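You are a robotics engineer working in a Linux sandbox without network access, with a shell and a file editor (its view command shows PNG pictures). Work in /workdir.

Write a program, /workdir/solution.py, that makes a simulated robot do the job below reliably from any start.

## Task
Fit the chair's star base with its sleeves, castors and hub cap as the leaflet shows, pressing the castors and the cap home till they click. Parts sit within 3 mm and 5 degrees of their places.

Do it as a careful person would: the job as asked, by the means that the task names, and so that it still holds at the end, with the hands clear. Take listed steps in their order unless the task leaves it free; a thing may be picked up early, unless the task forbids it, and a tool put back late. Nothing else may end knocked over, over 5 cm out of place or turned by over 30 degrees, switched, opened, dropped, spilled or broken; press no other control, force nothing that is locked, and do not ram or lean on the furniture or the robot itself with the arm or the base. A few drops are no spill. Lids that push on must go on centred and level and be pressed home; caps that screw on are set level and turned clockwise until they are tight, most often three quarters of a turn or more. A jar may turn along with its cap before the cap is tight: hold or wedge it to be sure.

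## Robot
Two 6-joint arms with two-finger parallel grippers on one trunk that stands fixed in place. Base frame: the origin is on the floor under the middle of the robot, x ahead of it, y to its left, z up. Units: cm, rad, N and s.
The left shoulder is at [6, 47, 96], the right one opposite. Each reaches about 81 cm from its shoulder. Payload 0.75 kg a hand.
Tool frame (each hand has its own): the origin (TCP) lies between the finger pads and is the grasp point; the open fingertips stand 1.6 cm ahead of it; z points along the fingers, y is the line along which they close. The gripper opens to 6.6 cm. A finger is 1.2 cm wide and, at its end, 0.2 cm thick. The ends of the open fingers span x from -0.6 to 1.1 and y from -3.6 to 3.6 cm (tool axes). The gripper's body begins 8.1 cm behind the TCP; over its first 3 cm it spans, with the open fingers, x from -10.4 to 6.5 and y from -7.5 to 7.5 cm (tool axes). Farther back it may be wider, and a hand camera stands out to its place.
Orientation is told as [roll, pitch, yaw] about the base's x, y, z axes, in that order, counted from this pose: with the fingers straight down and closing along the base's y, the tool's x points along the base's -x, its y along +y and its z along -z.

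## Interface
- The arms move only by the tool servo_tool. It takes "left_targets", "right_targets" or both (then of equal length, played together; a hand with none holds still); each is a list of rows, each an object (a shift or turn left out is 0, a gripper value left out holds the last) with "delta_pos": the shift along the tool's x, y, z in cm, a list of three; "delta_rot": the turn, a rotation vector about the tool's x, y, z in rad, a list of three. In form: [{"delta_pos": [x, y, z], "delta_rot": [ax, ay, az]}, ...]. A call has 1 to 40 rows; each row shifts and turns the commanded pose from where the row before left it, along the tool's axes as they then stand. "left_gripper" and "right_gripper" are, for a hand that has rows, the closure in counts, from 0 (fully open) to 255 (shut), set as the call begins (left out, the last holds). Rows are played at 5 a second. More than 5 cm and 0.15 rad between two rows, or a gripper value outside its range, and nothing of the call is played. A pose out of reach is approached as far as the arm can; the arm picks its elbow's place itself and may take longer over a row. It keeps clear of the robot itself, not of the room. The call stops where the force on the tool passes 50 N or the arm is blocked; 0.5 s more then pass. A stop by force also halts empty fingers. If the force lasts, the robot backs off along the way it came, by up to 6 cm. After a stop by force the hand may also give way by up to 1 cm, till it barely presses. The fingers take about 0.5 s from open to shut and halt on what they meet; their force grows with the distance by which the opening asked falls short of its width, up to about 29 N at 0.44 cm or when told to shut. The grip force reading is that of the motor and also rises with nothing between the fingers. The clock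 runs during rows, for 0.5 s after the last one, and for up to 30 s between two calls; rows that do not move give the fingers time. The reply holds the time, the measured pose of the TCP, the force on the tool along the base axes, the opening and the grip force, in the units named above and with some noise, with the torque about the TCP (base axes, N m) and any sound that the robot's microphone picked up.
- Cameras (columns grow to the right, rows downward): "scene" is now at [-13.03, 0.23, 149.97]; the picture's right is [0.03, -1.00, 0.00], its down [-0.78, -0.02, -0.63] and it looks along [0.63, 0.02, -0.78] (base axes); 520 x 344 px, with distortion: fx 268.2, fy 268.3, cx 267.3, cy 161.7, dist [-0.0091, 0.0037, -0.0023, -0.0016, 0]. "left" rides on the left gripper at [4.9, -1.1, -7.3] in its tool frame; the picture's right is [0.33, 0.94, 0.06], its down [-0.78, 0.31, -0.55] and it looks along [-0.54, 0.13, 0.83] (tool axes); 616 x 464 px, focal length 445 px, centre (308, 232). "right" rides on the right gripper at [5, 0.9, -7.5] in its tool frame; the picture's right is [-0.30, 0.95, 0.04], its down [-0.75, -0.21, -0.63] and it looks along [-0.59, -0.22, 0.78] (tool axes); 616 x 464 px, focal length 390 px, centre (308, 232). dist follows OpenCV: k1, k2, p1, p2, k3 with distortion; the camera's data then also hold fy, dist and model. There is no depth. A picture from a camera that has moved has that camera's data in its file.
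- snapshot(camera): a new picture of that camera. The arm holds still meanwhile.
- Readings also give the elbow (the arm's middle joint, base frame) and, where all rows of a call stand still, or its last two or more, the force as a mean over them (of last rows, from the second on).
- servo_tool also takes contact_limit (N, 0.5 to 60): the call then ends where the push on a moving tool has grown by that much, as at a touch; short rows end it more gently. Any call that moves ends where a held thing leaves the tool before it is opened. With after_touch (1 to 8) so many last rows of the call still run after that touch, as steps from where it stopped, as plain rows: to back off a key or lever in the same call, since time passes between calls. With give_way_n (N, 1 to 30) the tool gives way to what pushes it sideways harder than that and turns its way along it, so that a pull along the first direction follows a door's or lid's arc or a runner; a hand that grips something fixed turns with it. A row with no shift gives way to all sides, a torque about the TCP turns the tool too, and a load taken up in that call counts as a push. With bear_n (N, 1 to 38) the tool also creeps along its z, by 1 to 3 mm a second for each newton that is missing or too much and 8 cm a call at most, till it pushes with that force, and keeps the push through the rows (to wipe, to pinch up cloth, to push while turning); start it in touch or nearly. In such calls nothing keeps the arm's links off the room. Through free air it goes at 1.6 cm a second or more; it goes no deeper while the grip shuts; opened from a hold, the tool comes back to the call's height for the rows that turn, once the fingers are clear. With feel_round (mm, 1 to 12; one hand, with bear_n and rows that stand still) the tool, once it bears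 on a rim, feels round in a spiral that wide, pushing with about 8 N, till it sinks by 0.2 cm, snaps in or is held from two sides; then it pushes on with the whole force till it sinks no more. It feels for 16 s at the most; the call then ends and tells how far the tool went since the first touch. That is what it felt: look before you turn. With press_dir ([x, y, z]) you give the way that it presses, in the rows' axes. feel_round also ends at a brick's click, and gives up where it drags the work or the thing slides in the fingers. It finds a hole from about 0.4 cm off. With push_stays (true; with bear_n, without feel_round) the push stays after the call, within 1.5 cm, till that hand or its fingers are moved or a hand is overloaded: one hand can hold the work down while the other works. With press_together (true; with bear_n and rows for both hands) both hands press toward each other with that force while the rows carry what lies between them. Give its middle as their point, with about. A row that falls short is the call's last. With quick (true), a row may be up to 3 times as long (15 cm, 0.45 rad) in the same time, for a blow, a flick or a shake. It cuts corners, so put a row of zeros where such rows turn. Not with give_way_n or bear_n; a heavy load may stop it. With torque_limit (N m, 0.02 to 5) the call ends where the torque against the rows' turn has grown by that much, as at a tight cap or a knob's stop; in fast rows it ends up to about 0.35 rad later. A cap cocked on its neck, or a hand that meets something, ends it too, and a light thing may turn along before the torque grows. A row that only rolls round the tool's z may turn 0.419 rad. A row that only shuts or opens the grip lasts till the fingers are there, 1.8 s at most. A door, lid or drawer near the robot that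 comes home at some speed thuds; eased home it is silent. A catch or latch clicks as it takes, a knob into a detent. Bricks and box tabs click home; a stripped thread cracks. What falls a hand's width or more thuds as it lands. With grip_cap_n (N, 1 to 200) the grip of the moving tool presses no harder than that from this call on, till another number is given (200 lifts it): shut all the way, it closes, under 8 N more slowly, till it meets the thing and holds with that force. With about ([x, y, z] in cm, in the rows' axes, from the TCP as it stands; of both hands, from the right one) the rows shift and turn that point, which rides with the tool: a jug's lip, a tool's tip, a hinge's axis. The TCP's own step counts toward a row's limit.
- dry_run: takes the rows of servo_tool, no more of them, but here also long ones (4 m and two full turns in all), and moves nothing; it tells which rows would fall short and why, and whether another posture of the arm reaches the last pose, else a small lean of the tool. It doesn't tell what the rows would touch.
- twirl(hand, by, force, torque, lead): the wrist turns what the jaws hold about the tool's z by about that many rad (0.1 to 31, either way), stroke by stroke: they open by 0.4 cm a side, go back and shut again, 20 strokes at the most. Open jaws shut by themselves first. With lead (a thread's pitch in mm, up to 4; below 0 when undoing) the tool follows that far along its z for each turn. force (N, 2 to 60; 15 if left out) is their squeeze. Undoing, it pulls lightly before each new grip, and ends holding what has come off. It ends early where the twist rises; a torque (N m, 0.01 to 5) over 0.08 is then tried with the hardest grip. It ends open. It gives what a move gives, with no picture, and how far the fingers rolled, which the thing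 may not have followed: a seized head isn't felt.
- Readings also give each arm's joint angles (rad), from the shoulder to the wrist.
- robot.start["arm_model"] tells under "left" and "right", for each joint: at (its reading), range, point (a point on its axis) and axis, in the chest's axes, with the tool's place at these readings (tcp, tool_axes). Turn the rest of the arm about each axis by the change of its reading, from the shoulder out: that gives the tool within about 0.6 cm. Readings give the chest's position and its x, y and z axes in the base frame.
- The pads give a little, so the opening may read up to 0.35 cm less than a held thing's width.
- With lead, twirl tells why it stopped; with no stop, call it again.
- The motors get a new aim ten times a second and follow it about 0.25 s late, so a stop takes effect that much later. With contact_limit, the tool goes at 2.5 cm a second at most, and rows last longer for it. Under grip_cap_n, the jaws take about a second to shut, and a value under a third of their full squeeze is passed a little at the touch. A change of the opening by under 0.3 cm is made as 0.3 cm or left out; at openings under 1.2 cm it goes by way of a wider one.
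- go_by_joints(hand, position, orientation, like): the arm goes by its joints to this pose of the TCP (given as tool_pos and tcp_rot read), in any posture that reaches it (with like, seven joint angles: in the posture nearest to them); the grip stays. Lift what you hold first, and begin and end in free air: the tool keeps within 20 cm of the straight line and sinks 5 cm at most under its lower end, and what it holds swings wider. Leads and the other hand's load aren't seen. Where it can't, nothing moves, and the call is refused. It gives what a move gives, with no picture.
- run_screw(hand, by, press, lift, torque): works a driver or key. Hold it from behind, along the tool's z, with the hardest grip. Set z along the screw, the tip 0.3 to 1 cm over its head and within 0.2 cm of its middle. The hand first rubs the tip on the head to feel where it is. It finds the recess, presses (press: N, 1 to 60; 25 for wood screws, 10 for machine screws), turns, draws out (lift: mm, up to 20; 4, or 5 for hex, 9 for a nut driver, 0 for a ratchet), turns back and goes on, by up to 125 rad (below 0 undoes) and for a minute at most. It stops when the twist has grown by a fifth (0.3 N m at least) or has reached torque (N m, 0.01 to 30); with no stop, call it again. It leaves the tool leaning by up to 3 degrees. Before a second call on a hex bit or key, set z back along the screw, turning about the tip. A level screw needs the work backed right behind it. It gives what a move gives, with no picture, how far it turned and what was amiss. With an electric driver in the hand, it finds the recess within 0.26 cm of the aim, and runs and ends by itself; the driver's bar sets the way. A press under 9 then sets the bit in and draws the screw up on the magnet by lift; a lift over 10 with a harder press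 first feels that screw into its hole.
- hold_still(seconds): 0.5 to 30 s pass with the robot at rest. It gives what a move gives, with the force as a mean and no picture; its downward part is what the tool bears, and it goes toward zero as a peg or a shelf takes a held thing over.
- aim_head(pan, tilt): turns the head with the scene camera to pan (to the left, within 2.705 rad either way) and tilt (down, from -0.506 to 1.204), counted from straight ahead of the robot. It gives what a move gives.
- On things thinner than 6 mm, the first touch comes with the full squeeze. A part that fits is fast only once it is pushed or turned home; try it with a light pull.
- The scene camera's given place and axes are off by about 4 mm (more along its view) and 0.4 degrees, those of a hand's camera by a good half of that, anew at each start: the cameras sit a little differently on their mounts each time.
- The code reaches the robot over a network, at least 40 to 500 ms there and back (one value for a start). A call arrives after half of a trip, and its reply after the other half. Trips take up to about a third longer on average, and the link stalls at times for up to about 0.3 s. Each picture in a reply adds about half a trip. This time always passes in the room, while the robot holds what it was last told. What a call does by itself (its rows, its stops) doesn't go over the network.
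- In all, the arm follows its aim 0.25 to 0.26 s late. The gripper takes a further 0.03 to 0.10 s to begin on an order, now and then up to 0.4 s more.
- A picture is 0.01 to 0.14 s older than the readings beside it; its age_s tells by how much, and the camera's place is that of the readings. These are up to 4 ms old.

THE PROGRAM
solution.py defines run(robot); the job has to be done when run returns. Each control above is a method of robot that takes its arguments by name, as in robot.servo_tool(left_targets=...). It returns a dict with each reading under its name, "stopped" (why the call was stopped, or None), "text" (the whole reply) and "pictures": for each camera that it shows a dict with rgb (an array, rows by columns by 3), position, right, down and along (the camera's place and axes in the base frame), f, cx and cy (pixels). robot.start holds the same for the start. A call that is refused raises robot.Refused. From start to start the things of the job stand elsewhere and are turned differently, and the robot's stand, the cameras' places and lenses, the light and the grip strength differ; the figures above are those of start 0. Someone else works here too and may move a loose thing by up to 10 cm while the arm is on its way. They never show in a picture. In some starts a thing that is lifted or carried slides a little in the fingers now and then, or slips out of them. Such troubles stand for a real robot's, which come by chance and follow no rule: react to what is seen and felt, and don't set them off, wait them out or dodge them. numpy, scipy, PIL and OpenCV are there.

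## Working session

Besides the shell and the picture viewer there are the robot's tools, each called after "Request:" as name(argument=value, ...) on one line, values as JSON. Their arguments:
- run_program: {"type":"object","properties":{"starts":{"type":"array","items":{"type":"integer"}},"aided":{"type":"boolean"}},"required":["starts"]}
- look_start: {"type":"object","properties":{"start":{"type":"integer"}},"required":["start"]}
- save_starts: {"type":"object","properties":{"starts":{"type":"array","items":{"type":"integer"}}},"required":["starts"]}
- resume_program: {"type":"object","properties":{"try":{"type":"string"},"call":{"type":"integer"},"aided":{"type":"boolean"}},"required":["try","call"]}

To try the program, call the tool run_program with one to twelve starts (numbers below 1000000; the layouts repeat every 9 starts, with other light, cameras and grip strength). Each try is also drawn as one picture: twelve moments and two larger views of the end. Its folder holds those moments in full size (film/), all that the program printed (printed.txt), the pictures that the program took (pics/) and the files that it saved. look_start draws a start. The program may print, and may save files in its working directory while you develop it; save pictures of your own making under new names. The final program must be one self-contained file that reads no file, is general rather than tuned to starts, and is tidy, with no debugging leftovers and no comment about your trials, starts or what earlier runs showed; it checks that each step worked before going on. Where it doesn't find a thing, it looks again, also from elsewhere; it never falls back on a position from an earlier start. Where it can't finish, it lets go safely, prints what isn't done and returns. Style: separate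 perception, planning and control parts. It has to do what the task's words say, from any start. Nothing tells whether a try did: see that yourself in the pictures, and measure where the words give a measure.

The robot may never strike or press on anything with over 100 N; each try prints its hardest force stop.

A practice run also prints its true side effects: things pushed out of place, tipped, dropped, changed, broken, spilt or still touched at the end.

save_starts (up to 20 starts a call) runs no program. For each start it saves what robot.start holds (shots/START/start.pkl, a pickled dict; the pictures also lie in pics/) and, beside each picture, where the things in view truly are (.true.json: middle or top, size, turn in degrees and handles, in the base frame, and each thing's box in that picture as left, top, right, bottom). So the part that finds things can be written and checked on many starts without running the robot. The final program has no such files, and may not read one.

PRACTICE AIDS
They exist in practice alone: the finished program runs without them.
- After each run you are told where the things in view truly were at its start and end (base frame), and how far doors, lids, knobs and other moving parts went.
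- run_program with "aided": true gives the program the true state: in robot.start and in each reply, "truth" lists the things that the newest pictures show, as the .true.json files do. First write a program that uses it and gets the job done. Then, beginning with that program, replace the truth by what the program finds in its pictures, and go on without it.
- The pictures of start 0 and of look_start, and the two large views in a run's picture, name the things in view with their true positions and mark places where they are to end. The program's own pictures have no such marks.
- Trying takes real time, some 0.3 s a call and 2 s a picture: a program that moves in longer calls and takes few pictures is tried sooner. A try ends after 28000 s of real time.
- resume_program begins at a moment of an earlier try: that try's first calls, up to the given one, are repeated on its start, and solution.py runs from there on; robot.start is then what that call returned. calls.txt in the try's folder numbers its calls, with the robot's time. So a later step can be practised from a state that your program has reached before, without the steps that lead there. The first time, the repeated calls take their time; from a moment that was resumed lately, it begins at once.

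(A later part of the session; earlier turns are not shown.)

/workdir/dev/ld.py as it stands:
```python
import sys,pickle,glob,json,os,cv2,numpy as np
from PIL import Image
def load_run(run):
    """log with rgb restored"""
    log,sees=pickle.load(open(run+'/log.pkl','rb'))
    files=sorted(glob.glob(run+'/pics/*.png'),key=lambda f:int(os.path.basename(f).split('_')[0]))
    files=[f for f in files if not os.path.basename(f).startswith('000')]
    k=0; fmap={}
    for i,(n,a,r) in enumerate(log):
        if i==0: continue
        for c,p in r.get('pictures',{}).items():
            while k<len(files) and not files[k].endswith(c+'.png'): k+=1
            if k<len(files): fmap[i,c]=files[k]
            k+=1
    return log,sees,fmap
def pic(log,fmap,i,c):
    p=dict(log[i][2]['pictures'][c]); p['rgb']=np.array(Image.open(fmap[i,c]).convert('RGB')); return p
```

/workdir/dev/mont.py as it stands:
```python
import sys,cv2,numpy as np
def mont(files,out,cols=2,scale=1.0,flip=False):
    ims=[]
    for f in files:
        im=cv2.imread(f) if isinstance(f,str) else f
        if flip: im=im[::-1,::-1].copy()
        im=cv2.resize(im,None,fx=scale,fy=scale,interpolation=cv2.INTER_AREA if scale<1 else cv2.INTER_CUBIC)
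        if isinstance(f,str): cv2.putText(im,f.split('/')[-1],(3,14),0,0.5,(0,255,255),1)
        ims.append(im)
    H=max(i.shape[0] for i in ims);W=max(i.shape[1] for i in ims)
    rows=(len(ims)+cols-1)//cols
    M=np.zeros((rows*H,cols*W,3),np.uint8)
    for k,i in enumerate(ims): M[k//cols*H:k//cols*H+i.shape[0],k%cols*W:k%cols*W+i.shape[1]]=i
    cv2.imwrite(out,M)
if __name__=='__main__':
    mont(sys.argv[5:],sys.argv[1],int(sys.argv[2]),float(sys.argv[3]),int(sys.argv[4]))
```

View /workdir/tmp/m1.png

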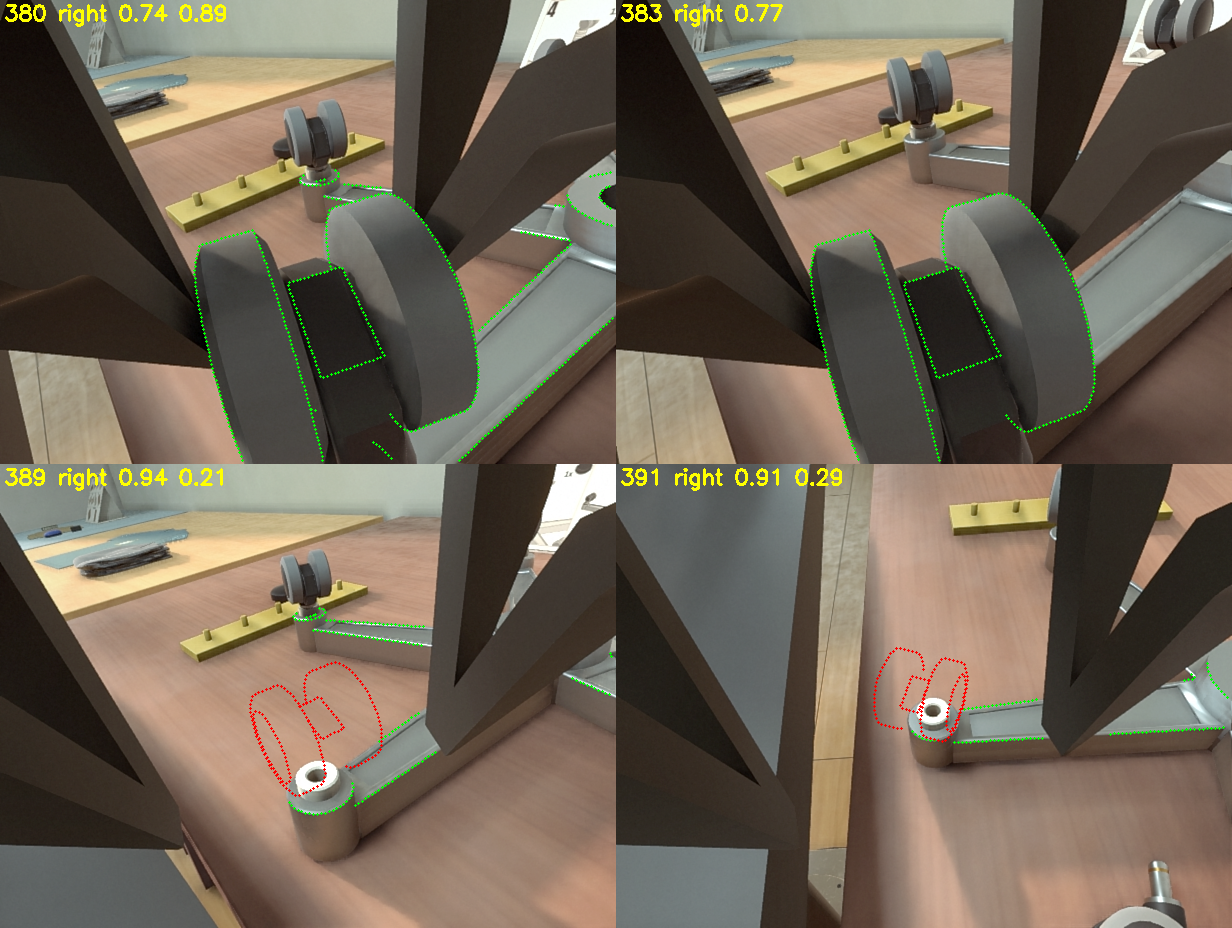

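```bash
cd /workdir && for s in 103 106 100; do grep -B4 -A5 "HEIGHT.*castor" runs/017_start$s/printed.txt | grep -E "push|HEIGHT|snap|right 4 to|right 1 to" | cut -c1-130; done | head -120
```

```text
[215 398s]    right 4 to [ 46.6 -19.6  85.8] err [-0.04 -0.02  0.07] rot 0.2  F [2. 1. 1.] gap 4.38
[216 400s]    right 7 to [ 46.6 -19.6  84.2] err [-0.1  -0.11 -0.08] rot 0.4 push 2.0 F [2. 1. 2.] gap 4.38
[217 400s] HEIGHT 1.19 castor of leg 5 tip [-0.19 -0.17]
[218 402s]    right 5 to [ 46.6 -19.6  83. ] err [-0.2  -0.04  0.18] rot 0.3 push 6 F [1. 1. 9.] gap 4.38
[219 404s]    right 3 to [ 46.6 -19.6  83. ] err [-0.19 -0.03  0.17] rot 0.3 push 14 F [ 2.  3. 13.] gap 4.38
[220 406s]    right 3 to [ 46.6 -19.6  83. ] err [-0.2  -0.05  0.17] rot 0.4 push 22 F [ 6.  4. 17.] gap 4.38
[221 407s]    right 3 to [ 46.6 -19.6  83. ] err [-0.34 -0.16  0.11] rot 0.9 push 30 F [ 9.  6. 21.] gap 4.38
[222 409s]   !! servo_tool  heard: snap
[260 483s]    right 4 to [ 43.2 -20.6  85.8] err [ 0.02 -0.09  0.06] rot 0.4  F [2. 1. 2.] gap 4.38
[261 486s]    right 7 to [ 43.2 -20.6  84.2] err [-0.08 -0.21 -0.21] rot 0.3 push 2.0 F [2. 1. 2.] gap 4.38
[262 486s] HEIGHT 1.05 castor of leg 4 tip [-0.16 -0.22]
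[263 488s]    right 4 to [ 43.2 -20.6  83. ] err [-0.04 -0.07  0.13] rot 0.2 push 6 F [2. 2. 9.] gap 4.38
[264 489s]    right 3 to [ 43.2 -20.6  83. ] err [-0.06 -0.08  0.12] rot 0.1 push 14 F [ 5.  4. 11.] gap 4.38
[265 491s]    right 3 to [ 43.2 -20.6  83. ] err [-0.13 -0.1   0.12] rot 0.2 push 22 F [ 7.  5. 17.] gap 4.38
[266 492s]    right 3 to [ 43.2 -20.6  83. ] err [-0.19 -0.18  0.11] rot 0.6 push 30 F [12.  9. 22.] gap 4.38
[267 494s]   !! servo_tool  heard: snap
[306 570s]    right 1 to [ 42.8 -20.9  85.8] err [ 0.04 -0.15 -0.07] rot 0.1  F [-1. -2. -0.] gap 4.38
[307 571s]    right 1 to [ 42.8 -20.9  85.8] err [ 0.07 -0.09 -0.04] rot 0.1  F [-2. -1. -1.] gap 4.38
[308 573s]    right 7 to [ 42.8 -20.9  84.2] err [-0.12 -0.17 -0.25] rot 0.5 push 2.0 F [2. 1. 2.] gap 4.38
[309 573s] HEIGHT 1.04 castor of leg 3 tip [-0.2  -0.18]
[310 575s]    right 4 to [ 42.8 -20.9  83. ] err [-0.04 -0.05  0.13] rot 0.3 push 6 F [2. 2. 9.] gap 4.38
[311 577s]    right 3 to [ 42.8 -20.9  83. ] err [-0.05 -0.06  0.12] rot 0.3 push 14 F [ 3.  2. 10.] gap 4.38
[312 578s]    right 3 to [ 42.8 -20.9  83. ] err [-0.05 -0.07  0.12] rot 0.2 push 22 F [ 8.  5. 15.] gap 4.38
[313 580s]    right 3 to [ 42.8 -20.9  83. ] err [-0.14 -0.15  0.05] rot 0.4 push 30 F [13. 10. 21.] gap 4.38
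[314 582s]   !! servo_tool  heard: snap
[353 657s]    right 1 to [ 42.5 -20.9  86.1] err [-0.11 -0.07 -0.22] rot 0.4  F [-4. -3. -0.] gap 4.38
[354 658s]    right 1 to [ 42.5 -20.9  86.1] err [-0.1  -0.09 -0.23] rot 0.3  F [-0. -0. -3.] gap 4.38
[355 660s]    right 6 to [ 42.5 -20.9  84.5] err [-0.1  -0.11 -0.29] rot 0.4 push 2.0 F [1. 1. 2.] gap 4.38
[356 660s] HEIGHT 1.00 castor of leg 2 tip [-0.18 -0.13]
[357 662s]    right 4 to [ 42.5 -20.9  83.2] err [ 0.03 -0.03  0.1 ] rot 0.6 push 6 F [ 2.  1. 10.] gap 4.38
[358 664s]    right 3 to [ 42.5 -20.9  83.2] err [ 0.01 -0.04  0.05] rot 0.6 push 14 F [ 7.  4. 12.] gap 4.38
[359 666s]    right 3 to [ 42.5 -20.9  83.2] err [-0.19 -0.06 -0.03] rot 1.2 push 22 F [10.  6. 15.] gap 4.38
[360 667s]    right 3 to [ 42.5 -20.9  83.2] err [-0.31 -0.1  -0.05] rot 1.5 push 30 F [13.  8. 20.] gap 4.38
[361 669s]   !! servo_tool  heard: snap
[381 703s]    right 4 to [26.4  1.  86.1] err [0.03 0.02 0.13] rot 0.4  F [1. 2. 1.] gap 4.38
[382 705s]    right 7 to [26.4  1.  84.5] err [-0.07 -0.38 -0.51] rot 0.9 push 2.0 F [1. 1. 1.] gap 4.38
[383 705s] HEIGHT 0.75 castor of leg 1 tip [-0.14 -0.53]
[384 707s]    right 3 to [26.4  1.  83.3] err [-0.24 -0.82 -1.06] rot 2.1 push 6 F [1. 2. 1.] gap 4.38
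[216 415s]    right 4 to [ 57.  -14.8  86.2] err [-0.08 -0.1  -0.31] rot 0.3  F [-2. -1.  1.] gap 4.51
[217 417s]    right 1 to [ 57.  -14.8  86.2] err [-0.07  0.03 -0.28] rot 0.3  F [ 3.  2. -1.] gap 4.51
[218 419s]    right 6 to [ 57.  -14.8  84.6] err [-0.2  -0.08 -0.49] rot 0.7 push 2.0 F [2. 1. 1.] gap 4.51
[219 419s] HEIGHT 0.79 castor of leg 5 tip [-0.23 -0.1 ]
[220 421s]    right 3 to [ 57.  -14.9  83.3] err [-0.17  0.11  0.06] rot 0.7 push 6 F [ 3.  3. 13.] gap 4.51
[221 422s]    right 3 to [ 57.  -14.9  83.3] err [-0.16  0.08  0.06] rot 0.5 push 14 F [ 3.  3. 15.] gap 4.51
[222 424s]    right 3 to [ 57.  -14.9  83.3] err [-0.22  0.04  0.05] rot 0.4 push 22 F [ 7.  6. 20.] gap 4.51
[223 426s]   !! servo_tool  heard: snap
[223 426s]    right 3 to [ 57.  -14.9  83.3] err [-0.38 -0.09 -0.06] rot 0.9 push 30 F [11.  9. 29.] gap 4.51
[261 502s]    right 4 to [ 55.7 -15.1  86. ] err [-0.03 -0.06 -0.1 ] rot 0.3  F [1. 1. 1.] gap 4.51
[262 504s]    right 7 to [ 55.7 -15.1  84.4] err [-0.18 -0.07 -0.28] rot 0.5 push 2.0 F [-1.  0.  1.] gap 4.51
[263 504s] HEIGHT 1.00 castor of leg 4 tip [-0.2 -0.1]
[264 506s]    right 4 to [ 55.7 -15.1  83.1] err [-0.14  0.05  0.08] rot 0.4 push 6 F [ 2.  2. 14.] gap 4.51
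[265 508s]    right 3 to [ 55.7 -15.1  83.1] err [-0.23  0.    0.09] rot 0.6 push 14 F [ 2.  2. 15.] gap 4.51
[266 510s]   !! servo_tool  heard: snap
[266 510s]    right 3 to [ 55.7 -15.1  83.1] err [-0.25 -0.02  0.01] rot 0.8 push 22 F [ 6.  4. 17.] gap 4.51
[305 588s]    right 7 to [ 55.9 -15.   84.4] err [-0.27 -0.08 -0.54] rot 0.6 push 2.0 F [-1. -0.  1.] gap 4.51
[306 588s] HEIGHT 0.77 castor of leg 3 tip [-0.4  -0.21]
[307 590s]    right 3 to [ 55.8 -15.1  83.1] err [-0.31 -0.04  0.18] rot 0.6 push 6 F [6. 5. 3.] gap 4.51
[308 592s]   !! servo_tool  heard: snap
[308 592s]    right 3 to [ 55.8 -15.1  83.1] err [-0.31 -0.    0.03] rot 0.7 push 14 F [-1.  2. 11.] gap 4.51
[312 600s]    right 4 to [ 49.5 -15.6  88. ] err [ 0.08 -0.04  0.07] rot 0.4  F [ 6.  4. -1.] gap 6.49
[346 668s]    right 4 to [ 55.8 -15.   86.1] err [ 0.01 -0.03 -0.07] rot 0.3  F [2. 1. 1.] gap 4.51
[347 670s]    right 7 to [ 55.8 -15.   84.5] err [-0.19 -0.08 -0.36] rot 0.3 push 2.0 F [2. 2. 1.] gap 4.51
[348 670s] HEIGHT 0.91 castor of leg 2 tip [-0.17 -0.08]
[349 673s]   !! servo_tool  heard: snap
[349 673s]    right 4 to [ 55.8 -15.   83.2] err [-0.28 -0.01  0.04] rot 0.6 push 6 F [-1.  1. 10.] gap 4.51
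[353 681s]    right 4 to [ 49.5 -15.4  88.1] err [ 0.01 -0.03 -0.01] rot 0.3  F [ 6.  4. -1.] gap 6.49
[370 708s]    right 1 to [35.1  5.  85.8] err [-0.08  0.01 -0.03] rot 0.3  F [ 2.  4. -0.] gap 4.51
[371 710s]    right 7 to [35.1  5.  84.2] err [-0.14 -0.23 -0.54] rot 0.5 push 2.0 F [-0.  2.  1.] gap 4.51
[372 710s] HEIGHT 0.77 castor of leg 1 tip [-0.11 -0.25]
[373 712s]    right 3 to [35.1  5.  82.9] err [-0.12 -0.24  0.18] rot 0.4 push 6 F [-0. -1. 11.] gap 4.51
[374 714s]    right 3 to [35.1  5.  82.9] err [-0.11 -0.22  0.17] rot 0.4 push 14 F [ 1.  0. 14.] gap 4.51
[375 715s]    right 3 to [35.1  5.  82.9] err [-0.12 -0.26  0.17] rot 0.6 push 22 F [ 6.  9. 20.] gap 4.51
[376 717s]   !! servo_tool  heard: snap
[376 717s]    right 3 to [35.1  5.  82.9] err [-0.19 -0.49  0.07] rot 1.1 push 30 F [ 5.  9. 26.] gap 4.51
[220 464s]    right 4 to [ 47.  -21.5  86.4] err [-0.02  0.07 -0.11] rot 0.2  F [1. 0. 1.] gap 4.6
[221 467s]    right 6 to [ 47.  -21.5  84.8] err [-0.09 -0.04 -0.19] rot 0.7 push 2.0 F [1. 0. 1.] gap 4.6
[222 467s] HEIGHT 1.18 castor of leg 5 tip [-0.18 -0.1 ]
[223 469s]    right 4 to [ 47.  -21.6  83.4] err [-0.04  0.03  0.16] rot 0.5 push 6 F [ 3.  1. 11.] gap 4.6
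[224 471s]    right 3 to [ 47.  -21.6  83.4] err [-0.05  0.01  0.14] rot 0.3 push 14 F [ 7.  4. 14.] gap 4.6
[225 473s]   !! servo_tool  heard: snap
[225 473s]    right 3 to [ 47.  -21.6  83.4] err [-0.22 -0.08  0.02] rot 0.7 push 22 F [ 9.  5. 20.] gap 4.6
[264 557s]    right 1 to [ 44.1 -22.1  86.4] err [-0.1  -0.03 -0.08] rot 0.3  F [0. 0. 1.] gap 4.6
[265 559s]    right 1 to [ 44.1 -22.1  86.4] err [-0.06  0.01 -0.06] rot 0.1  F [ 0.  1. -1.] gap 4.6
[266 562s]    right 7 to [ 44.1 -22.1  84.8] err [-0.15 -0.07 -0.32] rot 0.5 push 2.0 F [1. 1. 1.] gap 4.6
[267 562s] HEIGHT 1.02 castor of leg 4 tip [-0.19 -0.11]
[268 564s]    right 4 to [ 44.1 -22.2  83.5] err [-0.1  -0.04  0.09] rot 0.2 push 6 F [ 2.  1. 12.] gap 4.6
[269 566s]    right 3 to [ 44.1 -22.2  83.5] err [-0.12 -0.03  0.08] rot 0.3 push 14 F [ 3.  1. 17.] gap 4.6
[270 568s]    right 3 to [ 44.1 -22.2  83.5] err [-0.23 -0.1   0.05] rot 0.6 push 22 F [ 7.  4. 22.] gap 4.6
[271 570s]   !! servo_tool  heard: snap
[271 570s]    right 3 to [ 44.1 -22.2  83.5] err [-0.44 -0.26 -0.09] rot 1.4 push 30 F [ 8.  5. 29.] gap 4.6
[309 653s]    right 4 to [ 44.2 -22.1  86.5] err [-0.08  0.05 -0.  ] rot 0.2  F [1. 1. 1.] gap 4.6
[310 656s]    right 7 to [ 44.2 -22.1  84.9] err [-0.17 -0.05 -0.17] rot 0.5 push 2.0 F [2. 0. 2.] gap 4.6
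[311 656s] HEIGHT 1.23 castor of leg 3 tip [-0.2 -0.1]
[312 659s]    right 5 to [ 44.2 -22.1  83.6] err [-0.22 -0.11  0.16] rot 0.4 push 6 F [ 2.  1. 10.] gap 4.6
[313 661s]    right 3 to [ 44.2 -22.1  83.6] err [-0.23 -0.11  0.15] rot 0.3 push 14 F [ 5.  2. 13.] gap 4.6
[314 663s]    right 3 to [ 44.2 -22.1  83.6] err [-0.32 -0.18  0.11] rot 0.5 push 22 F [ 7.  4. 17.] gap 4.6
[315 664s]   !! servo_tool  heard: snap
[315 664s]    right 3 to [ 44.2 -22.1  83.6] err [-0.54 -0.2  -0.04] rot 1.3 push 30 F [ 9.  6. 22.] gap 4.6
[353 747s]    right 4 to [ 43.4 -22.3  86.5] err [-0.08  0.08 -0.08] rot 0.1  F [1. 0. 2.] gap 4.6
[354 749s]    right 7 to [ 43.4 -22.3  84.9] err [-0.21 -0.05 -0.03] rot 0.3 push 2.0 F [2. 1. 2.] gap 4.6
[355 749s] HEIGHT 1.34 castor of leg 2 tip [-0.21 -0.1 ]
[356 752s]    right 5 to [ 43.4 -22.3  83.6] err [-0.21 -0.11  0.17] rot 0.2 push 6 F [ 3. -0. 10.] gap 4.6
[357 754s]    right 3 to [ 43.4 -22.3  83.6] err [-0.2  -0.08  0.15] rot 0.2 push 14 F [ 4.  1. 12.] gap 4.6
[358 756s]    right 3 to [ 43.4 -22.3  83.6] err [-0.36 -0.17  0.06] rot 0.9 push 22 F [ 8.  3. 19.] gap 4.6
[359 758s]   !! servo_tool  heard: snap
[359 758s]    right 3 to [ 43.4 -22.3  83.6] err [-0.6  -0.22 -0.1 ] rot 1.7 push 30 F [10.  6. 25.] gap 4.6
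[380 797s]    right 1 to [26.9  2.2 86.3] err [-0.03  0.13  0.13] rot 0.2  F [-2. -4.  0.] gap 4.6
[381 798s]    right 1 to [26.9  2.2 86.3] err [-0.05  0.04 -0.01] rot 0.2  F [ 1.  3. -0.] gap 4.6
[382 801s]    right 7 to [26.9  2.2 84.7] err [-0.11 -0.14 -0.02] rot 0.1 push 2.0 F [1. 2. 2.] gap 4.6
[383 801s] HEIGHT 1.33 castor of leg 1 tip [-0.12 -0.14]
[384 804s]    right 5 to [26.9  2.2 83.4] err [-0.05 -0.14  0.1 ] rot 0.2 push 6 F [1. 1. 9.] gap 4.6
[385 806s]    right 3 to [26.9  2.2 83.4] err [-0.05 -0.18  0.08] rot 0.3 push 14 F [ 2.  3. 12.] gap 4.6
[386 807s]    right 3 to [26.9  2.2 83.4] err [-0.09 -0.25  0.07] rot 0.4 push 22 F [ 4.  6. 19.] gap 4.6
[387 809s]   !! servo_tool  heard: snap
[387 809s]    right 3 to [26.9  2.2 83.4] err [-0.1  -0.36 -0.03] rot 0.9 push 30 F [ 7. 13. 25.] gap 4.6
```

```bash
cd /workdir && awk '/GRASP castor of leg 2/{p=1} p{print; n++} n>62{exit}' runs/017_start104/printed.txt | cut -c1-200; echo; awk '/GRASP sleeve of leg 4/{p=1} p{print; n++} n>22{exit}' runs/017_start99/printed.txt | cut -c1-200
```

```text
[325 709s] GRASP castor of leg 2 [ 44.75 -39.21  80.15] tilt 17 yaw -2 seat yaw 35
[326 714s]    right 16 to [ 38.4 -36.5  86.2] err [-0.01  0.05  0.24] rot 0.6  F [ 1. -0.  3.] gap 6.59
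[327 714s]    see castor table right ok 0.92 277 step [0.02 0.13 0.03] [-0.2  0.2 -0. ] at [ 43.   -39.04  76.8 ] yaw -1.8 
[328 718s]    right 10 to [ 44.  -39.1  84.5] err [ 0.1  -0.09 -0.02] rot 0.3  F [-4. -1.  1.] gap 6.59
[329 718s]    see castor table right ok 0.87 302 step [-0. -0.  0.] [-0.2  0.2 -0.3] at [ 43.01 -39.04  76.81] yaw -2.1 
[330 721s]    right 5 to [ 44.1 -39.1  81.2] err [-0.16 -0.19 -0.03] rot 0.3  F [ 0. -0.  2.] gap 6.59
[331 721s]    see castor table right ok 0.89 300 step [0.04 0.01 0.  ] [-0.2  0.2 -0.3] at [ 43.06 -39.03  76.81] yaw -2.3 
[333 726s]   !! servo_tool stopped in row 7 (right hand): the held thing left the tool; the commanded pose is now the measured one stopped in row 7 (right hand): the held thing left the tool; the comm
[333 726s]    right 6 to [ 43.9 -39.2  85.2] err [-0.07  0.02  0.06] rot 0.4  F [0. 1. 0.] gap 0.0
[335 729s]    right 5 to [ 43.9 -39.2  88.2] err [-0.06  0.01 -0.12] rot 0.3  F [-0. -0. -4.] gap 6.56
[336 732s]    right 8 to [ 29.8 -36.2  96.2] err [ 0.07  0.09 -0.21] rot 0.4  F [ 4.  2. -0.] gap 6.56
[337 732s]    see castor table right ok 0.82 164 step [-0.04  0.1  -0.2 ] [ 0.   0.  -4.2] at [ 46.78 -39.83  76.55] yaw 175.8 
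castor of leg 2: the part slipped out of the fingers; trying again
[337 732s] GRASP castor of leg 2 [ 45.02 -39.72  79.91] tilt 17 yaw -4 seat yaw 35
[338 738s]    right 6 to [ 38.  -36.7  88. ] err [-0.11 -0.    0.09] rot 0.4  F [0. 0. 3.] gap 6.56
[339 738s]    see castor table right ok 0.76 254 step [-0.02 -0.29  0.09] [-1.2 -0.1  0.9] at [ 46.78 -39.6   76.61] yaw 176.8 
[340 743s]    right 14 to [ 45.8 -39.6  84.3] err [-0.06  0.14 -0.24] rot 0.2  F [-5. -0.  1.] gap 6.56
[341 743s]    see castor table right NO 0.51 297 step [ 0.1  -0.19  0.02] [-0.9 -0.   1.5] at [ 46.78 -39.6   76.61] yaw 176.8 
[342 746s]    right 5 to [ 45.7 -39.5  87. ] err [-0.02  0.02 -0.08] rot 0.2  F [ 0. -0. -4.] gap 6.56
[343 749s]    right 8 to [ 31.  -36.4  96.2] err [0.07 0.04 0.06] rot 0.3  F [ 4.  1. -0.] gap 6.56
[344 749s]    see castor table right ok 0.8 167 step [ 0.17 -0.   -0.33] [ 0.6  0.1 -2.8] at [ 43.34 -39.6   76.41] yaw -2.8 
castor of leg 2: the part is not where it was; trying again
[344 749s] GRASP castor of leg 2 [ 45.1  -39.71  79.77] tilt 17 yaw -3 seat yaw 35
[345 756s]    right 7 to [ 38.8 -36.9  85.9] err [-0.06  0.18 -0.06] rot 0.2  F [0. 1. 2.] gap 6.56
[346 756s]    see castor table right ok 0.9 358 step [-0.23  0.39  0.32] [2.7 0.5 1.9] at [ 43.14 -39.27  76.71] yaw -0.9 
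[347 760s]    right 9 to [ 44.2 -39.5  84.4] err [ 0.1   0.14 -0.04] rot 0.4  F [-4. -0.  1.] gap 6.56
[348 760s]    see castor table right ok 0.95 303 step [-0.06  0.07  0.01] [ 0.7  0.2 -0. ] at [ 43.1  -39.22  76.74] yaw -0.9 
[349 763s]    right 5 to [ 44.2 -39.5  81.1] err [-0.09  0.03 -0.1 ] rot 0.3  F [1. 0. 3.] gap 6.56
[350 763s]    see castor table right ok 0.83 301 step [-0.03  0.06  0.02] [0.5 0.7 0.2] at [ 43.11 -39.16  76.79] yaw -0.6 
[352 768s]    right 6 to [ 44.1 -39.4  85. ] err [ 0.12  0.05 -0.04] rot 0.3  F [-0. -0. -4.] gap 4.56
[353 768s]    see castor hand right ok 0.91 289 step [-0.05 -0.    0.02] [ 0.7  0.6 -0.1] at [ 43.21 -39.06  80.74] yaw -0.8 local [ 1.95 -0.    3.92] up [-18.41  -0.67]
[354 773s]    right 13 to [ 37.8 -28.2  91.3] err [-0.15  0.13 -0.25] rot 0.1  F [0. 0. 1.] gap 4.56
[355 773s]    see base table right ok 0.97 211 step [0.05 0.09 0.03] [-0.  0.  0.] at [48.28 -0.72 73.71] yaw 178.2 
[355 773s]    see castor hand right ok 0.74 294 step [ 0.03 -0.01 -0.09] [1.9 1.1 1.7] at [ 37.25 -28.5   86.63] yaw 36.3 local [ 1.95 -0.01  4.01] up [-19.52  -2.26]
[356 776s]    right 4 to [ 40.4 -23.2  89.2] err [-0.18  0.01 -0.13] rot 0.1  F [-3. -3. -0.] gap 4.56
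[357 778s]    right 3 to [ 40.4 -23.2  87.5] err [-0.1   0.05 -0.03] rot 0.1  F [0. 0. 2.] gap 4.56
[358 778s]    see castor hand right ok 0.74 290 step [-0.01 -0.    0.01] [0.3 0.2 0.5] at [ 39.95 -23.58  83.02] yaw 36.7 local [ 1.96 -0.01  4.  ] up [-19.67  -2.51]
[358 778s]    see base table right ok 0.9 197 step [-0.03 -0.04  0.01] [-0.  0.  0.] at [48.29 -0.71 73.71] yaw 178.2 
[359 781s]    right 4 to [ 40.4 -23.1  86.3] err [-0.15 -0.09 -0.17] rot 0.4  F [1. 1. 2.] gap 4.56
[360 782s]    right 1 to [ 40.4 -23.1  86.3] err [-0.05 -0.1  -0.08] rot 0.3  F [-3. -3. -1.] gap 4.56
[361 784s]    right 1 to [ 40.4 -23.1  86.3] err [-0.08  0.06 -0.06] rot 0.1  F [-1. -1. -0.] gap 4.56
[362 786s]    right 7 to [ 40.4 -23.1  84.7] err [-0.25 -0.06 -0.2 ] rot 0.3 push 2.0 F [0. 1. 2.] gap 4.56
[363 786s]    see castor hand right ok 0.75 298 step [-0.    0.01  0.  ] [0.2 0.2 0.3] at [ 39.79 -23.68  80.04] yaw 36.7 local [ 1.96 -0.01  3.99] up [-19.85  -2.66]
[363 786s] HEIGHT 1.11 castor of leg 2 tip [-0.3  -0.09]
[364 789s]   !! servo_tool  heard: snap
[364 789s]    right 4 to [ 40.4 -23.1  83.3] err [-0.12  0.01  0.  ] rot 0.5 push 6 F [-2. -3. 15.] gap 4.56
[367 795s]    right 6 to [ 40.4 -23.   87.4] err [0.03 0.09 0.1 ] rot 0.3  F [ 0. -0. -4.] gap 6.56
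[368 797s]    right 4 to [ 33.8 -24.5  87.5] err [0.14 0.04 0.26] rot 0.3  F [ 3.  3. -1.] gap 6.56
[369 797s]    see base table right ok 0.98 302 step [-0.01  0.03  0.04] [-0.   0.  -0.3] at [48.27 -0.75 73.7 ] yaw 178.0 
[369 797s]    see castor base right ok 0.96 244 step [-0.07  0.03  0.06] [ 0.   1.3 -2.2] at [ 39.87 -23.6   78.99] yaw 34.6 local [ 7.59 23.14  5.28] up [-1.01 -0.75]
[369 797s] HOME castor of leg 2 [0.07 0.02 0.06] lean 1.3
[369 797s] GRASP castor of leg 1 [ 54.8  -39.54  80.05] tilt 17 yaw -1 seat yaw 9
[370 802s]    right 10 to [ 48.4 -36.9  86.1] err [ 0.08 -0.02  0.11] rot 0.1  F [0. 0. 2.] gap 6.56
[371 802s]    see castor table right ok 0.95 281 step [-0.08  0.05  0.06] [-0.1  0.3 -0.3] at [ 52.97 -39.46  76.75] yaw -1.4 
[372 806s]    right 10 to [ 54.  -39.5  84.4] err [-0.22  0.05 -0.06] rot 0.4  F [-6. -1.  0.] gap 6.56
[373 806s]    see castor table right ok 0.92 301 step [-0.   -0.07 -0.  ] [-0.2  0.5 -0.6] at [ 52.98 -39.52  76.75] yaw -2.0 
[374 809s]    right 5 to [ 54.1 -39.5  81.1] err [ 0.04  0.1  -0.26] rot 0.3  F [-3. -1.  2.] gap 6.56
[375 809s]    see castor table right ok 0.89 301 step [ 0.02  0.03 -0.05] [-0.1  0.7 -0. ] at [ 53.03 -39.49  76.72] yaw -2.0 
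[377 814s]    right 6 to [ 54.1 -39.5  84.9] err [-0.05  0.01 -0.2 ] rot 0.3  F [-0. -0. -4.] gap 4.56
[378 814s]    see castor hand right ok 0.93 296 step [-0.01 -0.04 -0.  ] [-0.   0.6 -0.1] at [ 53.03 -39.51  80.51] yaw -2.1 local [ 1.95 -0.05  3.86] up [-18.14   0.28]
[379 821s]    right 24 to [20.  -3.4 91.2] err [ 0.01 -0.11 -0.2 ] rot 0.3  F [0. 0. 1.] gap 4.56
[380 821s]    see base table right ok 0.88 274 step [-0.17 -0.1   0.1 ] [-0.1 -0.  -0.2] at [48.46 -0.7  73.7 ] yaw 177.8 
[380 821s]    see castor hand right ok 0.9 301 step [-0.02  0.    0.02] [0.1 0.3 0.1] at [19.31 -3.64 86.69] yaw 8.5 local [ 1.97 -0.05  3.84] up [-18.41   0.23]

[175 336s] GRASP sleeve of leg 4 [65.71 50.79 76.88] tilt 9 yaw -0 seat yaw -55
[176 342s]    left 16 to [57.8 49.9 82.4] err [-0.19  0.02 -0.18] rot 0.1  F [ 1. -0.  2.] gap 6.6
[177 342s]    see sleeve table left NO 0.23 137 step [-1.47 -0.23  0.1 ] [ 0.1  0.2 -0. ] at [65.72 50.79 76.49] yaw -0.0 
[178 344s]    left 5 to [57.6 49.9 85.3] err [-0.   -0.03 -0.03] rot 0.2  F [-0. -0. -3.] gap 6.6
[179 347s]    left 8 to [49.3 47.  95.1] err [ 0.13  0.09 -0.08] rot 0.4  F [ 6. -0. -0.] gap 6.6
[180 347s]    see sleeve table left ok 0.93 96 step [-0.   -0.01 -0.12] [ 0.1 -0.3 -0. ] at [52.01 50.99 77.26] yaw -0.0 
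sleeve of leg 4: the part is not where it was; trying again
[180 347s] GRASP sleeve of leg 4 [52.01 50.99 77.66] tilt 6 yaw -0 seat yaw -55
[181 351s]    left 7 to [44.4 50.1 83.6] err [ 0.08  0.05 -0.08] rot 0.2  F [1. 0. 2.] gap 6.6
[182 351s]    see sleeve table left ok 0.92 131 step [-0.05 -0.08  0.23] [ 0.2 -0.5 -0. ] at [51.95 50.91 77.47] yaw -0.0 
[183 354s]    left 12 to [52.3 50.9 82.4] err [ 0.27 -0.01 -0.2 ] rot 0.3  F [-5. -0.  1.] gap 6.6
[184 354s]    see sleeve table left ok 0.88 191 step [0.05 0.01 0.03] [0.2 0.  0. ] at [51.99 50.92 77.49] yaw -0.0 
[185 356s]    left 5 to [52.3 50.9 79.1] err [0.22 0.03 0.01] rot 0.4  F [ 2. -0.  2.] gap 4.29
[186 356s]    see sleeve table left ok 0.85 255 step [0.03 0.01 0.01] [ 0.2 -0.4  0. ] at [52.01 50.92 77.49] yaw -0.0 
[188 360s]    left 6 to [52.5 51.  83.1] err [ 0.09  0.09 -0.01] rot 0.3  F [-0. -0. -3.] gap 2.22
[189 360s]    see sleeve hand left ok 0.79 204 step [-0.01  0.02  0.02] [-0.  -0.2  0.1] at [52.1  51.07 81.49] yaw -0.2 local [0.73 0.02 1.53] up [-5.7   0.24]
[190 366s]    left 25 to [36.4  3.  87. ] err [-0.08  0.19  0.07] rot 0.3  F [ 0. -1.  2.] gap 2.22
[191 366s]    see base table left ok 0.91 288 step [ 0.07 -0.07  0.03] [-0.  -0.1  0.1] at [59.24  9.08 74.08] yaw -22.2 
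[191 366s]    see sleeve hand left ok 0.95 203 step [ 0.02  0.01 -0.05] [ 0.1 -0.  -0.1] at [36.02  3.67 85.41] yaw -55.4 local [0.71 0.03 1.58] up [-5.7   0.18]
[192 368s]    left 2 to [36.4  2.9 85.5] err [ 0.02  0.09 -0.1 ] rot 0.2  F [-0.  0.  2.] gap 2.22
[193 370s]    left 3 to [36.4  2.9 83.8] err [ 0.05  0.03 -0.09] rot 0.2  F [ 0. -2.  2.] gap 2.22
[194 370s]    see sleeve hand left ok 0.95 203 step [ 0.  0. -0.] [0. 0. 0.] at [36.16  3.43 82.1 ] yaw -55.3 local [0.71 0.03 1.58] up [-5.73  0.16]
[194 370s]    see base table left ok 0.82 278 step [ 0.02 -0.02 -0.02] [-0.  -0.1  0. ] at [59.22  9.1  74.08] yaw -22.2 
```

```bash
cd /workdir && cat dev/replay.py dev/sh.py; grep -E "see (sleeve|cap|castor) table" runs/017_start99/printed.txt | head -24 | cut -c1-170
```

```text
"""replay.py run : run dev/fw.py offline on the logged replies of a run (writes checkpoints into tmp/replay)"""
import sys,os; sys.path.insert(0,'/workdir/dev')
from ld import *
import fw
run=glob.glob('/workdir/runs/'+sys.argv[1])[0]; log,sees,fmap=load_run(run)
class Fake:
    start=log[0][2]; i=0
    class Refused(Exception): pass
    def __getattr__(s,name):
        def f(**k):
            s.i+=1; n,a,r=log[s.i]; assert n==name,(s.i,n,name); r=dict(r)
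            if name=='snapshot': r['pictures']={c:pic(log,fmap,s.i,c) for c in r['pictures']}
            return r
        return f
os.makedirs('/workdir/tmp/replay',exist_ok=True); os.chdir('/workdir/tmp/replay'); fw.run(Fake())
"""sh.py run cols scale calls... : montage of the pictures of these calls, with matched outlines"""
import sys; sys.path.insert(0,'/workdir/dev')
from ld import *
from mont import mont
run=glob.glob('/workdir/runs/'+sys.argv[1])[0]; log,sees,fmap=load_run(run); ims=[]; want=[]
for a in sys.argv[4:]:
    if '-' in a: want+=list(range(int(a.split('-')[0]),int(a.split('-')[1])+1))
    else: want.append(int(a))
for i in want:
    for (j,c),f in fmap.items():
        if j!=i: continue
        im=cv2.imread(f); im=(255*(im/255.)**.8).astype(np.uint8); txt=f'{i} {c}'
        for s in sees:
            if s['call']==i and not os.environ.get('RAW'):
                txt+=' %.2f'%s['support']
                for p in s['pixels']: cv2.circle(im,tuple(np.rint(p).astype(int).tolist()),1,(0,255,0) if s['support']>.6 else (0,0,255),-1)
        if c!='scene': im=im[::-1,::-1].copy()
        cv2.putText(im,txt,(4,20),0,.7,(0,255,255),2); ims.append(im)
mont(ims,'/workdir/tmp/m1.png',int(sys.argv[2]),float(sys.argv[3]))
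[25 46s]    see sleeve table left ok 0.97 75 step [-0.28 -0.08  0.34] [ 0.2 -0.3  0. ] at [42.43 50.38 76.38] yaw -0.0 
[25 46s]    see sleeve table left ok 0.93 54 step [-0.03 -0.01  0.02] [ 0.1 -0.3 -0. ] at [65.53 50.69 76.06] yaw -0.0 
[25 46s]    see sleeve table left ok 0.91 67 step [-0.32 -0.19  0.23] [-0.1 -0.2 -0. ] at [48.05 51.04 76.28] yaw 0.0 
[25 46s]    see sleeve table left ok 0.84 56 step [ 0.02  0.   -0.03] [-0.1 -0.2 -0. ] at [63.63 50.51 77.19] yaw 0.0 
[25 46s]    see sleeve table left ok 0.8 61 step [-0.13 -0.03  0.06] [ 0.1 -0.2  0. ] at [56.96 50.06 76.1 ] yaw -0.0 
[25 46s]    see cap table left ok 1.0 170 step [ 0.08 -0.    0.03] [ 0.   0.1 -0. ] at [39.39 62.01 74.71] yaw 0.0 
[25 46s]    see castor table left NO 0.6 235 step [ 0.01 -0.51 -0.28] [ 0.2 -0.1  2.4] at [40.62 46.9  76.88] yaw 90.0 
[25 46s]    see castor table left NO 0.5 228 step [ 0.09  0.2  -0.03] [-0.6  0.1 -1.3] at [36.11 61.06 76.88] yaw -45.0 
[25 46s]    see castor table left NO 0.59 140 step [-0.57  0.04  0.18] [ 0.2 -0.  -3.4] at [54.08 49.02 76.88] yaw 180.0 
[25 46s]    see castor table left NO 0.48 205 step [-0.03  0.11  0.15] [ 0.4  0.1 -4.2] at [46.47 47.99 76.88] yaw 120.0 
[25 46s]    see castor table left NO 0.54 168 step [-0.1  -1.07 -0.9 ] [-0.1  0.1  2.6] at [58.57 50.93 76.88] yaw -90.0 
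[25 46s]    see castor table left NO 0.64 103 step [0.08 0.42 0.47] [ 0.4 -0.  -7.5] at [48.47 43.66 76.88] yaw 15.0 
[25 46s]    see castor table left NO 0.61 103 step [0.52 0.85 0.35] [ 0.8 -0.1 -7.9] at [41.27 44.3  76.88] yaw 0.0 
[25 46s]    see castor table left NO 0.47 226 step [-0.33  2.2  -0.48] [ 0.4 -0.  -4.8] at [40.   53.4  76.88] yaw 180.0 
[27 53s]    see castor table left NO 0.62 240 step [-0.04  0.04 -0.22] [-0.1  0.3  3.4] at [46.96 48.95 76.88] yaw 0.0 
[27 53s]    see castor table left NO 0.62 191 step [ 0.24 -0.19 -0.1 ] [-0.3 -0.1  1.2] at [55.53 49.57 76.88] yaw 0.0 
[27 53s]    see castor table left NO 0.58 208 step [ 0.12 -0.23 -0.35] [-0.9 -0.1  5.1] at [51.27 49.31 76.88] yaw 0.0 
[27 53s]    see castor table left NO 0.43 214 step [-0.09 -0.51 -0.52] [-0.1 -0.1 -0.1] at [61.22 48.04 76.88] yaw 90.0 
[27 53s]    see castor table left NO 0.5 210 step [-0.63  0.06 -0.22] [ 0.4  0.1 -2.7] at [55.5  54.35 76.88] yaw 0.0 
[27 53s]    see castor table left NO 0.47 262 step [-0.04 -0.05 -0.04] [0.4 0.  1.6] at [47.76 53.97 76.88] yaw 0.0 
[27 53s]    see castor table left NO 0.55 231 step [ 0.02 -0.08  0.17] [ 0.5 -0.   0.5] at [51.63 54.16 76.88] yaw 0.0 
[27 53s]    see castor table left NO 0.5 103 step [-0.14  0.22 -0.01] [ 0.7 -0.  -8.5] at [60.13 45.19 76.88] yaw -165.0 
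[29 60s]    see castor table right ok 0.95 122 step [ 0.12 -0.08 -0.12] [0.1 0.2 3.8] at [ 45.81 -25.06  76.75] yaw 3.8 
[29 60s]    see castor table right ok 0.95 150 step [ 0.01 -0.09 -0.05] [0.2 0.2 3.1] at [ 46.14 -34.4   76.83] yaw 3.1 
```

```bash
cd /workdir && python3 dev/sh.py '017_start103' 2 1.0 368 370 339 341
```

```text
(no output)
```

View /workdir/tmp/m1.png

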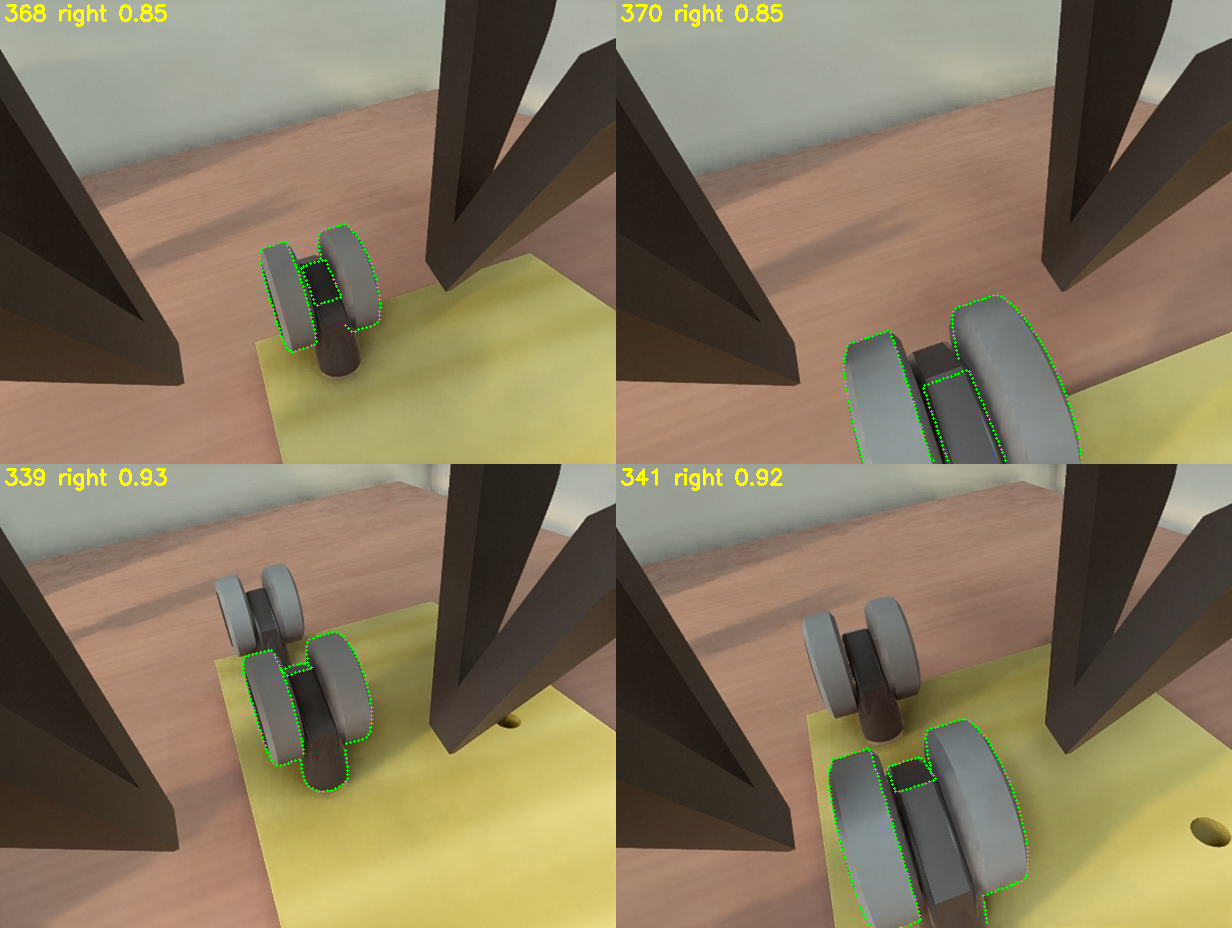

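```bash
cd /workdir && for s in 104 99 100 106; do awk '/GRASP hub cap/{p=1} p{print; n++} n>11{exit}' runs/017_start$s/printed.txt | cut -c1-200; done
```

```text
[394 850s] GRASP hub cap [57.34 47.34 75.64] tilt 23 yaw 0 seat yaw -48
[395 855s]    left 14 to [50.4 47.6 81.3] err [-0.38  0.01 -0.46] rot 0.7  F [ 1. -0.  2.] gap 6.59
[396 855s]    see cap table left ok 0.96 231 step [ 0.56  0.26 -0.39] [ 0.3 -0.7 -0. ] at [57.83 47.56 74.7 ] yaw -0.0 
[397 859s]    left 12 to [57.7 47.5 79.9] err [-0.57  0.04 -0.79] rot 0.9  F [-5.  0.  1.] gap 6.59
[398 859s]    see cap table left ok 0.98 299 step [0.03 0.03 0.03] [ 0.   0.2 -0. ] at [57.86 47.58 74.73] yaw -0.0 
[399 862s]    left 4 to [57.7 47.6 76.6] err [-0.43  0.02 -0.66] rot 1.0  F [-5.  0.  2.] gap 6.59
[400 862s]    see cap table left ok 0.91 301 step [-0.   -0.02  0.01] [ 0.1  0.1 -0. ] at [57.86 47.56 74.74] yaw -0.0 
[401 865s]    left 2 to [57.7 47.6 76.7] err [-0.2   0.02 -0.53] rot 0.6  F [-1. -0. -2.] gap 6.59
[402 865s]    see cap table left ok 0.91 299 step [0.   0.   0.02] [0.1 0.  0. ] at [57.87 47.56 74.75] yaw -0.0 
[403 867s]    left 1 to [57.7 47.6 76.7] err [-0.2   0.05 -0.53] rot 0.6  F [ 2. -0. -3.] gap 6.59
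[405 871s]    left 6 to [57.5 47.6 80.1] err [-0.21 -0.   -0.37] rot 0.4  F [ 1.  0. -4.] gap 5.62
[406 871s]    see cap hand left ok 0.89 301 step [0.01 0.06 0.02] [ 0.2 -0.   0.2] at [57.66 47.7  78.36] yaw 0.1 local [0.18 0.05 1.42] up [-22.47   0.18]
[379 694s] GRASP hub cap [39.6  62.07 75.56] tilt 29 yaw -75 seat yaw -36
[380 699s]    left 19 to [36.3 70.8 78.1] err [-0.04 -0.12  0.07] rot 0.3  F [1. 1. 2.] gap 6.58
[381 699s]    see cap table left ok 0.97 211 step [ 0.13  0.15 -0.04] [ 0.  -0.2  0. ] at [39.69 62.17 75.01] yaw -0.0 
[382 703s]    left 13 to [39.6 62.5 80.2] err [ 0.01 -0.05  0.31] rot 0.5  F [ 3.  3. -2.] gap 6.58
[383 703s]    see cap table left ok 1.0 233 step [ 0.05 -0.02  0.05] [-0.1 -0.2  0. ] at [39.71 62.13 75.04] yaw 0.0 
[384 705s]    left 6 to [39.6 62.4 76.9] err [-0.07 -0.14  0.05] rot 0.3  F [-2. -1.  2.] gap 6.58
[385 705s]    see cap table left ok 0.97 295 step [ 0.03  0.   -0.04] [ 0.2  0.  -0. ] at [39.74 62.13 75.01] yaw -0.0 
[387 709s]    left 6 to [39.7 62.3 81. ] err [0.17 0.19 0.22] rot 0.9  F [ 1.  1. -3.] gap 5.5
[388 709s]    see cap hand left ok 0.97 304 step [0.03 0.02 0.01] [ 0.1  0.1 -0.6] at [39.97 62.33 79.25] yaw -0.6 local [0.78 0.03 1.8 ] up [-28.89   0.25]
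[389 716s]    left 27 to [59.2  8.3 86.9] err [ 0.07  0.15 -0.34] rot 0.5  F [ 2. -1.  2.] gap 5.5
[390 716s]    see base table left ok 0.89 158 step [0.05 0.   0.09] [-0.1  0.  -0.5] at [59.36  8.19 74.09] yaw -171.1 
[390 716s]    see cap hand left ok 0.96 299 step [ 0. -0. -0.] [-0.  -0.  -0.1] at [59.46  8.41 84.5 ] yaw 37.9 local [0.78 0.03 1.81] up [-28.85   0.24]
[393 823s] GRASP hub cap [38.32 51.51 74.97] tilt 26 yaw 120 seat yaw -46
[394 830s]    left 24 to [43.2 45.4 80.2] err [ 0.23 -0.12  0.06] rot 0.2  F [ 1. -1.  2.] gap 6.6
[395 830s]    see cap table left ok 0.97 213 step [ 0.04  0.01 -0.03] [-0.1 -0.4  0. ] at [38.33 51.53 74.43] yaw 0.0 
[396 834s]    left 12 to [38.4 51.3 79.6] err [0.06 0.14 0.18] rot 0.3  F [ 5. -1. -2.] gap 6.6
[397 834s]    see cap table left ok 0.97 306 step [-0.05 -0.03  0.04] [-0.2 -0.1  0. ] at [38.27 51.51 74.46] yaw 0.0 
[398 837s]    left 5 to [38.4 51.3 76.4] err [0.11 0.14 0.14] rot 0.2  F [-4. -0.  2.] gap 6.6
[399 837s]    see cap table left ok 0.9 300 step [-0.    0.03  0.04] [-0.1  0.  -0. ] at [38.28 51.55 74.5 ] yaw 0.0 
[401 842s]    left 6 to [38.6 51.5 80.5] err [0.14 0.02 0.22] rot 0.3  F [-1.  0. -4.] gap 5.67
[402 842s]    see cap hand left ok 0.78 297 step [-0.03  0.01  0.01] [0.  0.1 0.1] at [38.58 51.67 78.69] yaw 0.2 local [0.68 0.02 1.94] up [-25.7   -0.34]
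[403 850s]    left 32 to [50.9  0.4 86.7] err [-0.38  0.21  0.13] rot 0.5  F [ 1. -0.  2.] gap 5.67
[404 850s]    see base table left ok 0.93 308 step [-0.11  0.02  0.09] [-0.2  0.2 -0.1] at [51.13  0.12 73.66] yaw 177.5 
[404 850s]    see cap hand left ok 0.83 296 step [-0.03  0.02 -0.11] [-1.1 -0.6 -0.1] at [50.7   0.39 84.62] yaw -166.3 local [0.7  0.03 2.06] up [-26.93  -0.37]
[382 731s] GRASP hub cap [67.46 52.07 75.62] tilt 26 yaw -45 seat yaw -37
[383 737s]    left 18 to [61.3 56.7 80.9] err [-0.14  0.03 -0.08] rot 0.3  F [1. 0. 2.] gap 6.6
[384 737s]    see cap table left ok 0.99 221 step [ 1.15  0.28 -0.22] [-0.3 -1.   0.1] at [68.41 52.27 74.7 ] yaw 0.0 
[385 741s]    left 12 to [68.2 52.5 79.9] err [-0.24 -0.12 -0.14] rot 0.2  F [-9. -1.  2.] gap 6.6
[386 741s]    see cap table left ok 0.97 297 step [0.1  0.04 0.05] [ 0.3  0.2 -0. ] at [68.51 52.3  74.72] yaw 0.0 
[387 743s]    left 5 to [68.3 52.5 76.6] err [-0.07 -0.05 -0.23] rot 0.3  F [-10.  -2.   2.] gap 6.6
[388 743s]    see cap table left ok 0.92 295 step [0.02 0.04 0.05] [0.1 0.2 0. ] at [68.53 52.33 74.75] yaw 0.0 
[389 745s]    left 1 to [68.3 52.5 76.7] err [ 0.09 -0.03  0.02] rot 0.3  F [-4. -1. -1.] gap 6.6
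[390 745s]    see cap table left ok 0.94 301 step [ 0.   -0.02 -0.02] [-0.1  0.  -0. ] at [68.53 52.32 74.74] yaw 0.0 
[392 749s]    left 6 to [68.5 52.5 80.7] err [0.14 0.04 0.39] rot 0.4  F [ 6.  1. -3.] gap 5.52
[393 749s]    see cap hand left ok 0.94 300 step [ 0.01  0.02 -0.01] [ 0.1  0.  -0.5] at [68.85 52.49 79.16] yaw -0.7 local [0.69 0.02 1.78] up [-26.04   0.14]
[394 755s]    left 23 to [57.9  8.4 86.3] err [ 0.03  0.   -0.16] rot 0.3  F [ 2. -1.  2.] gap 5.52
```

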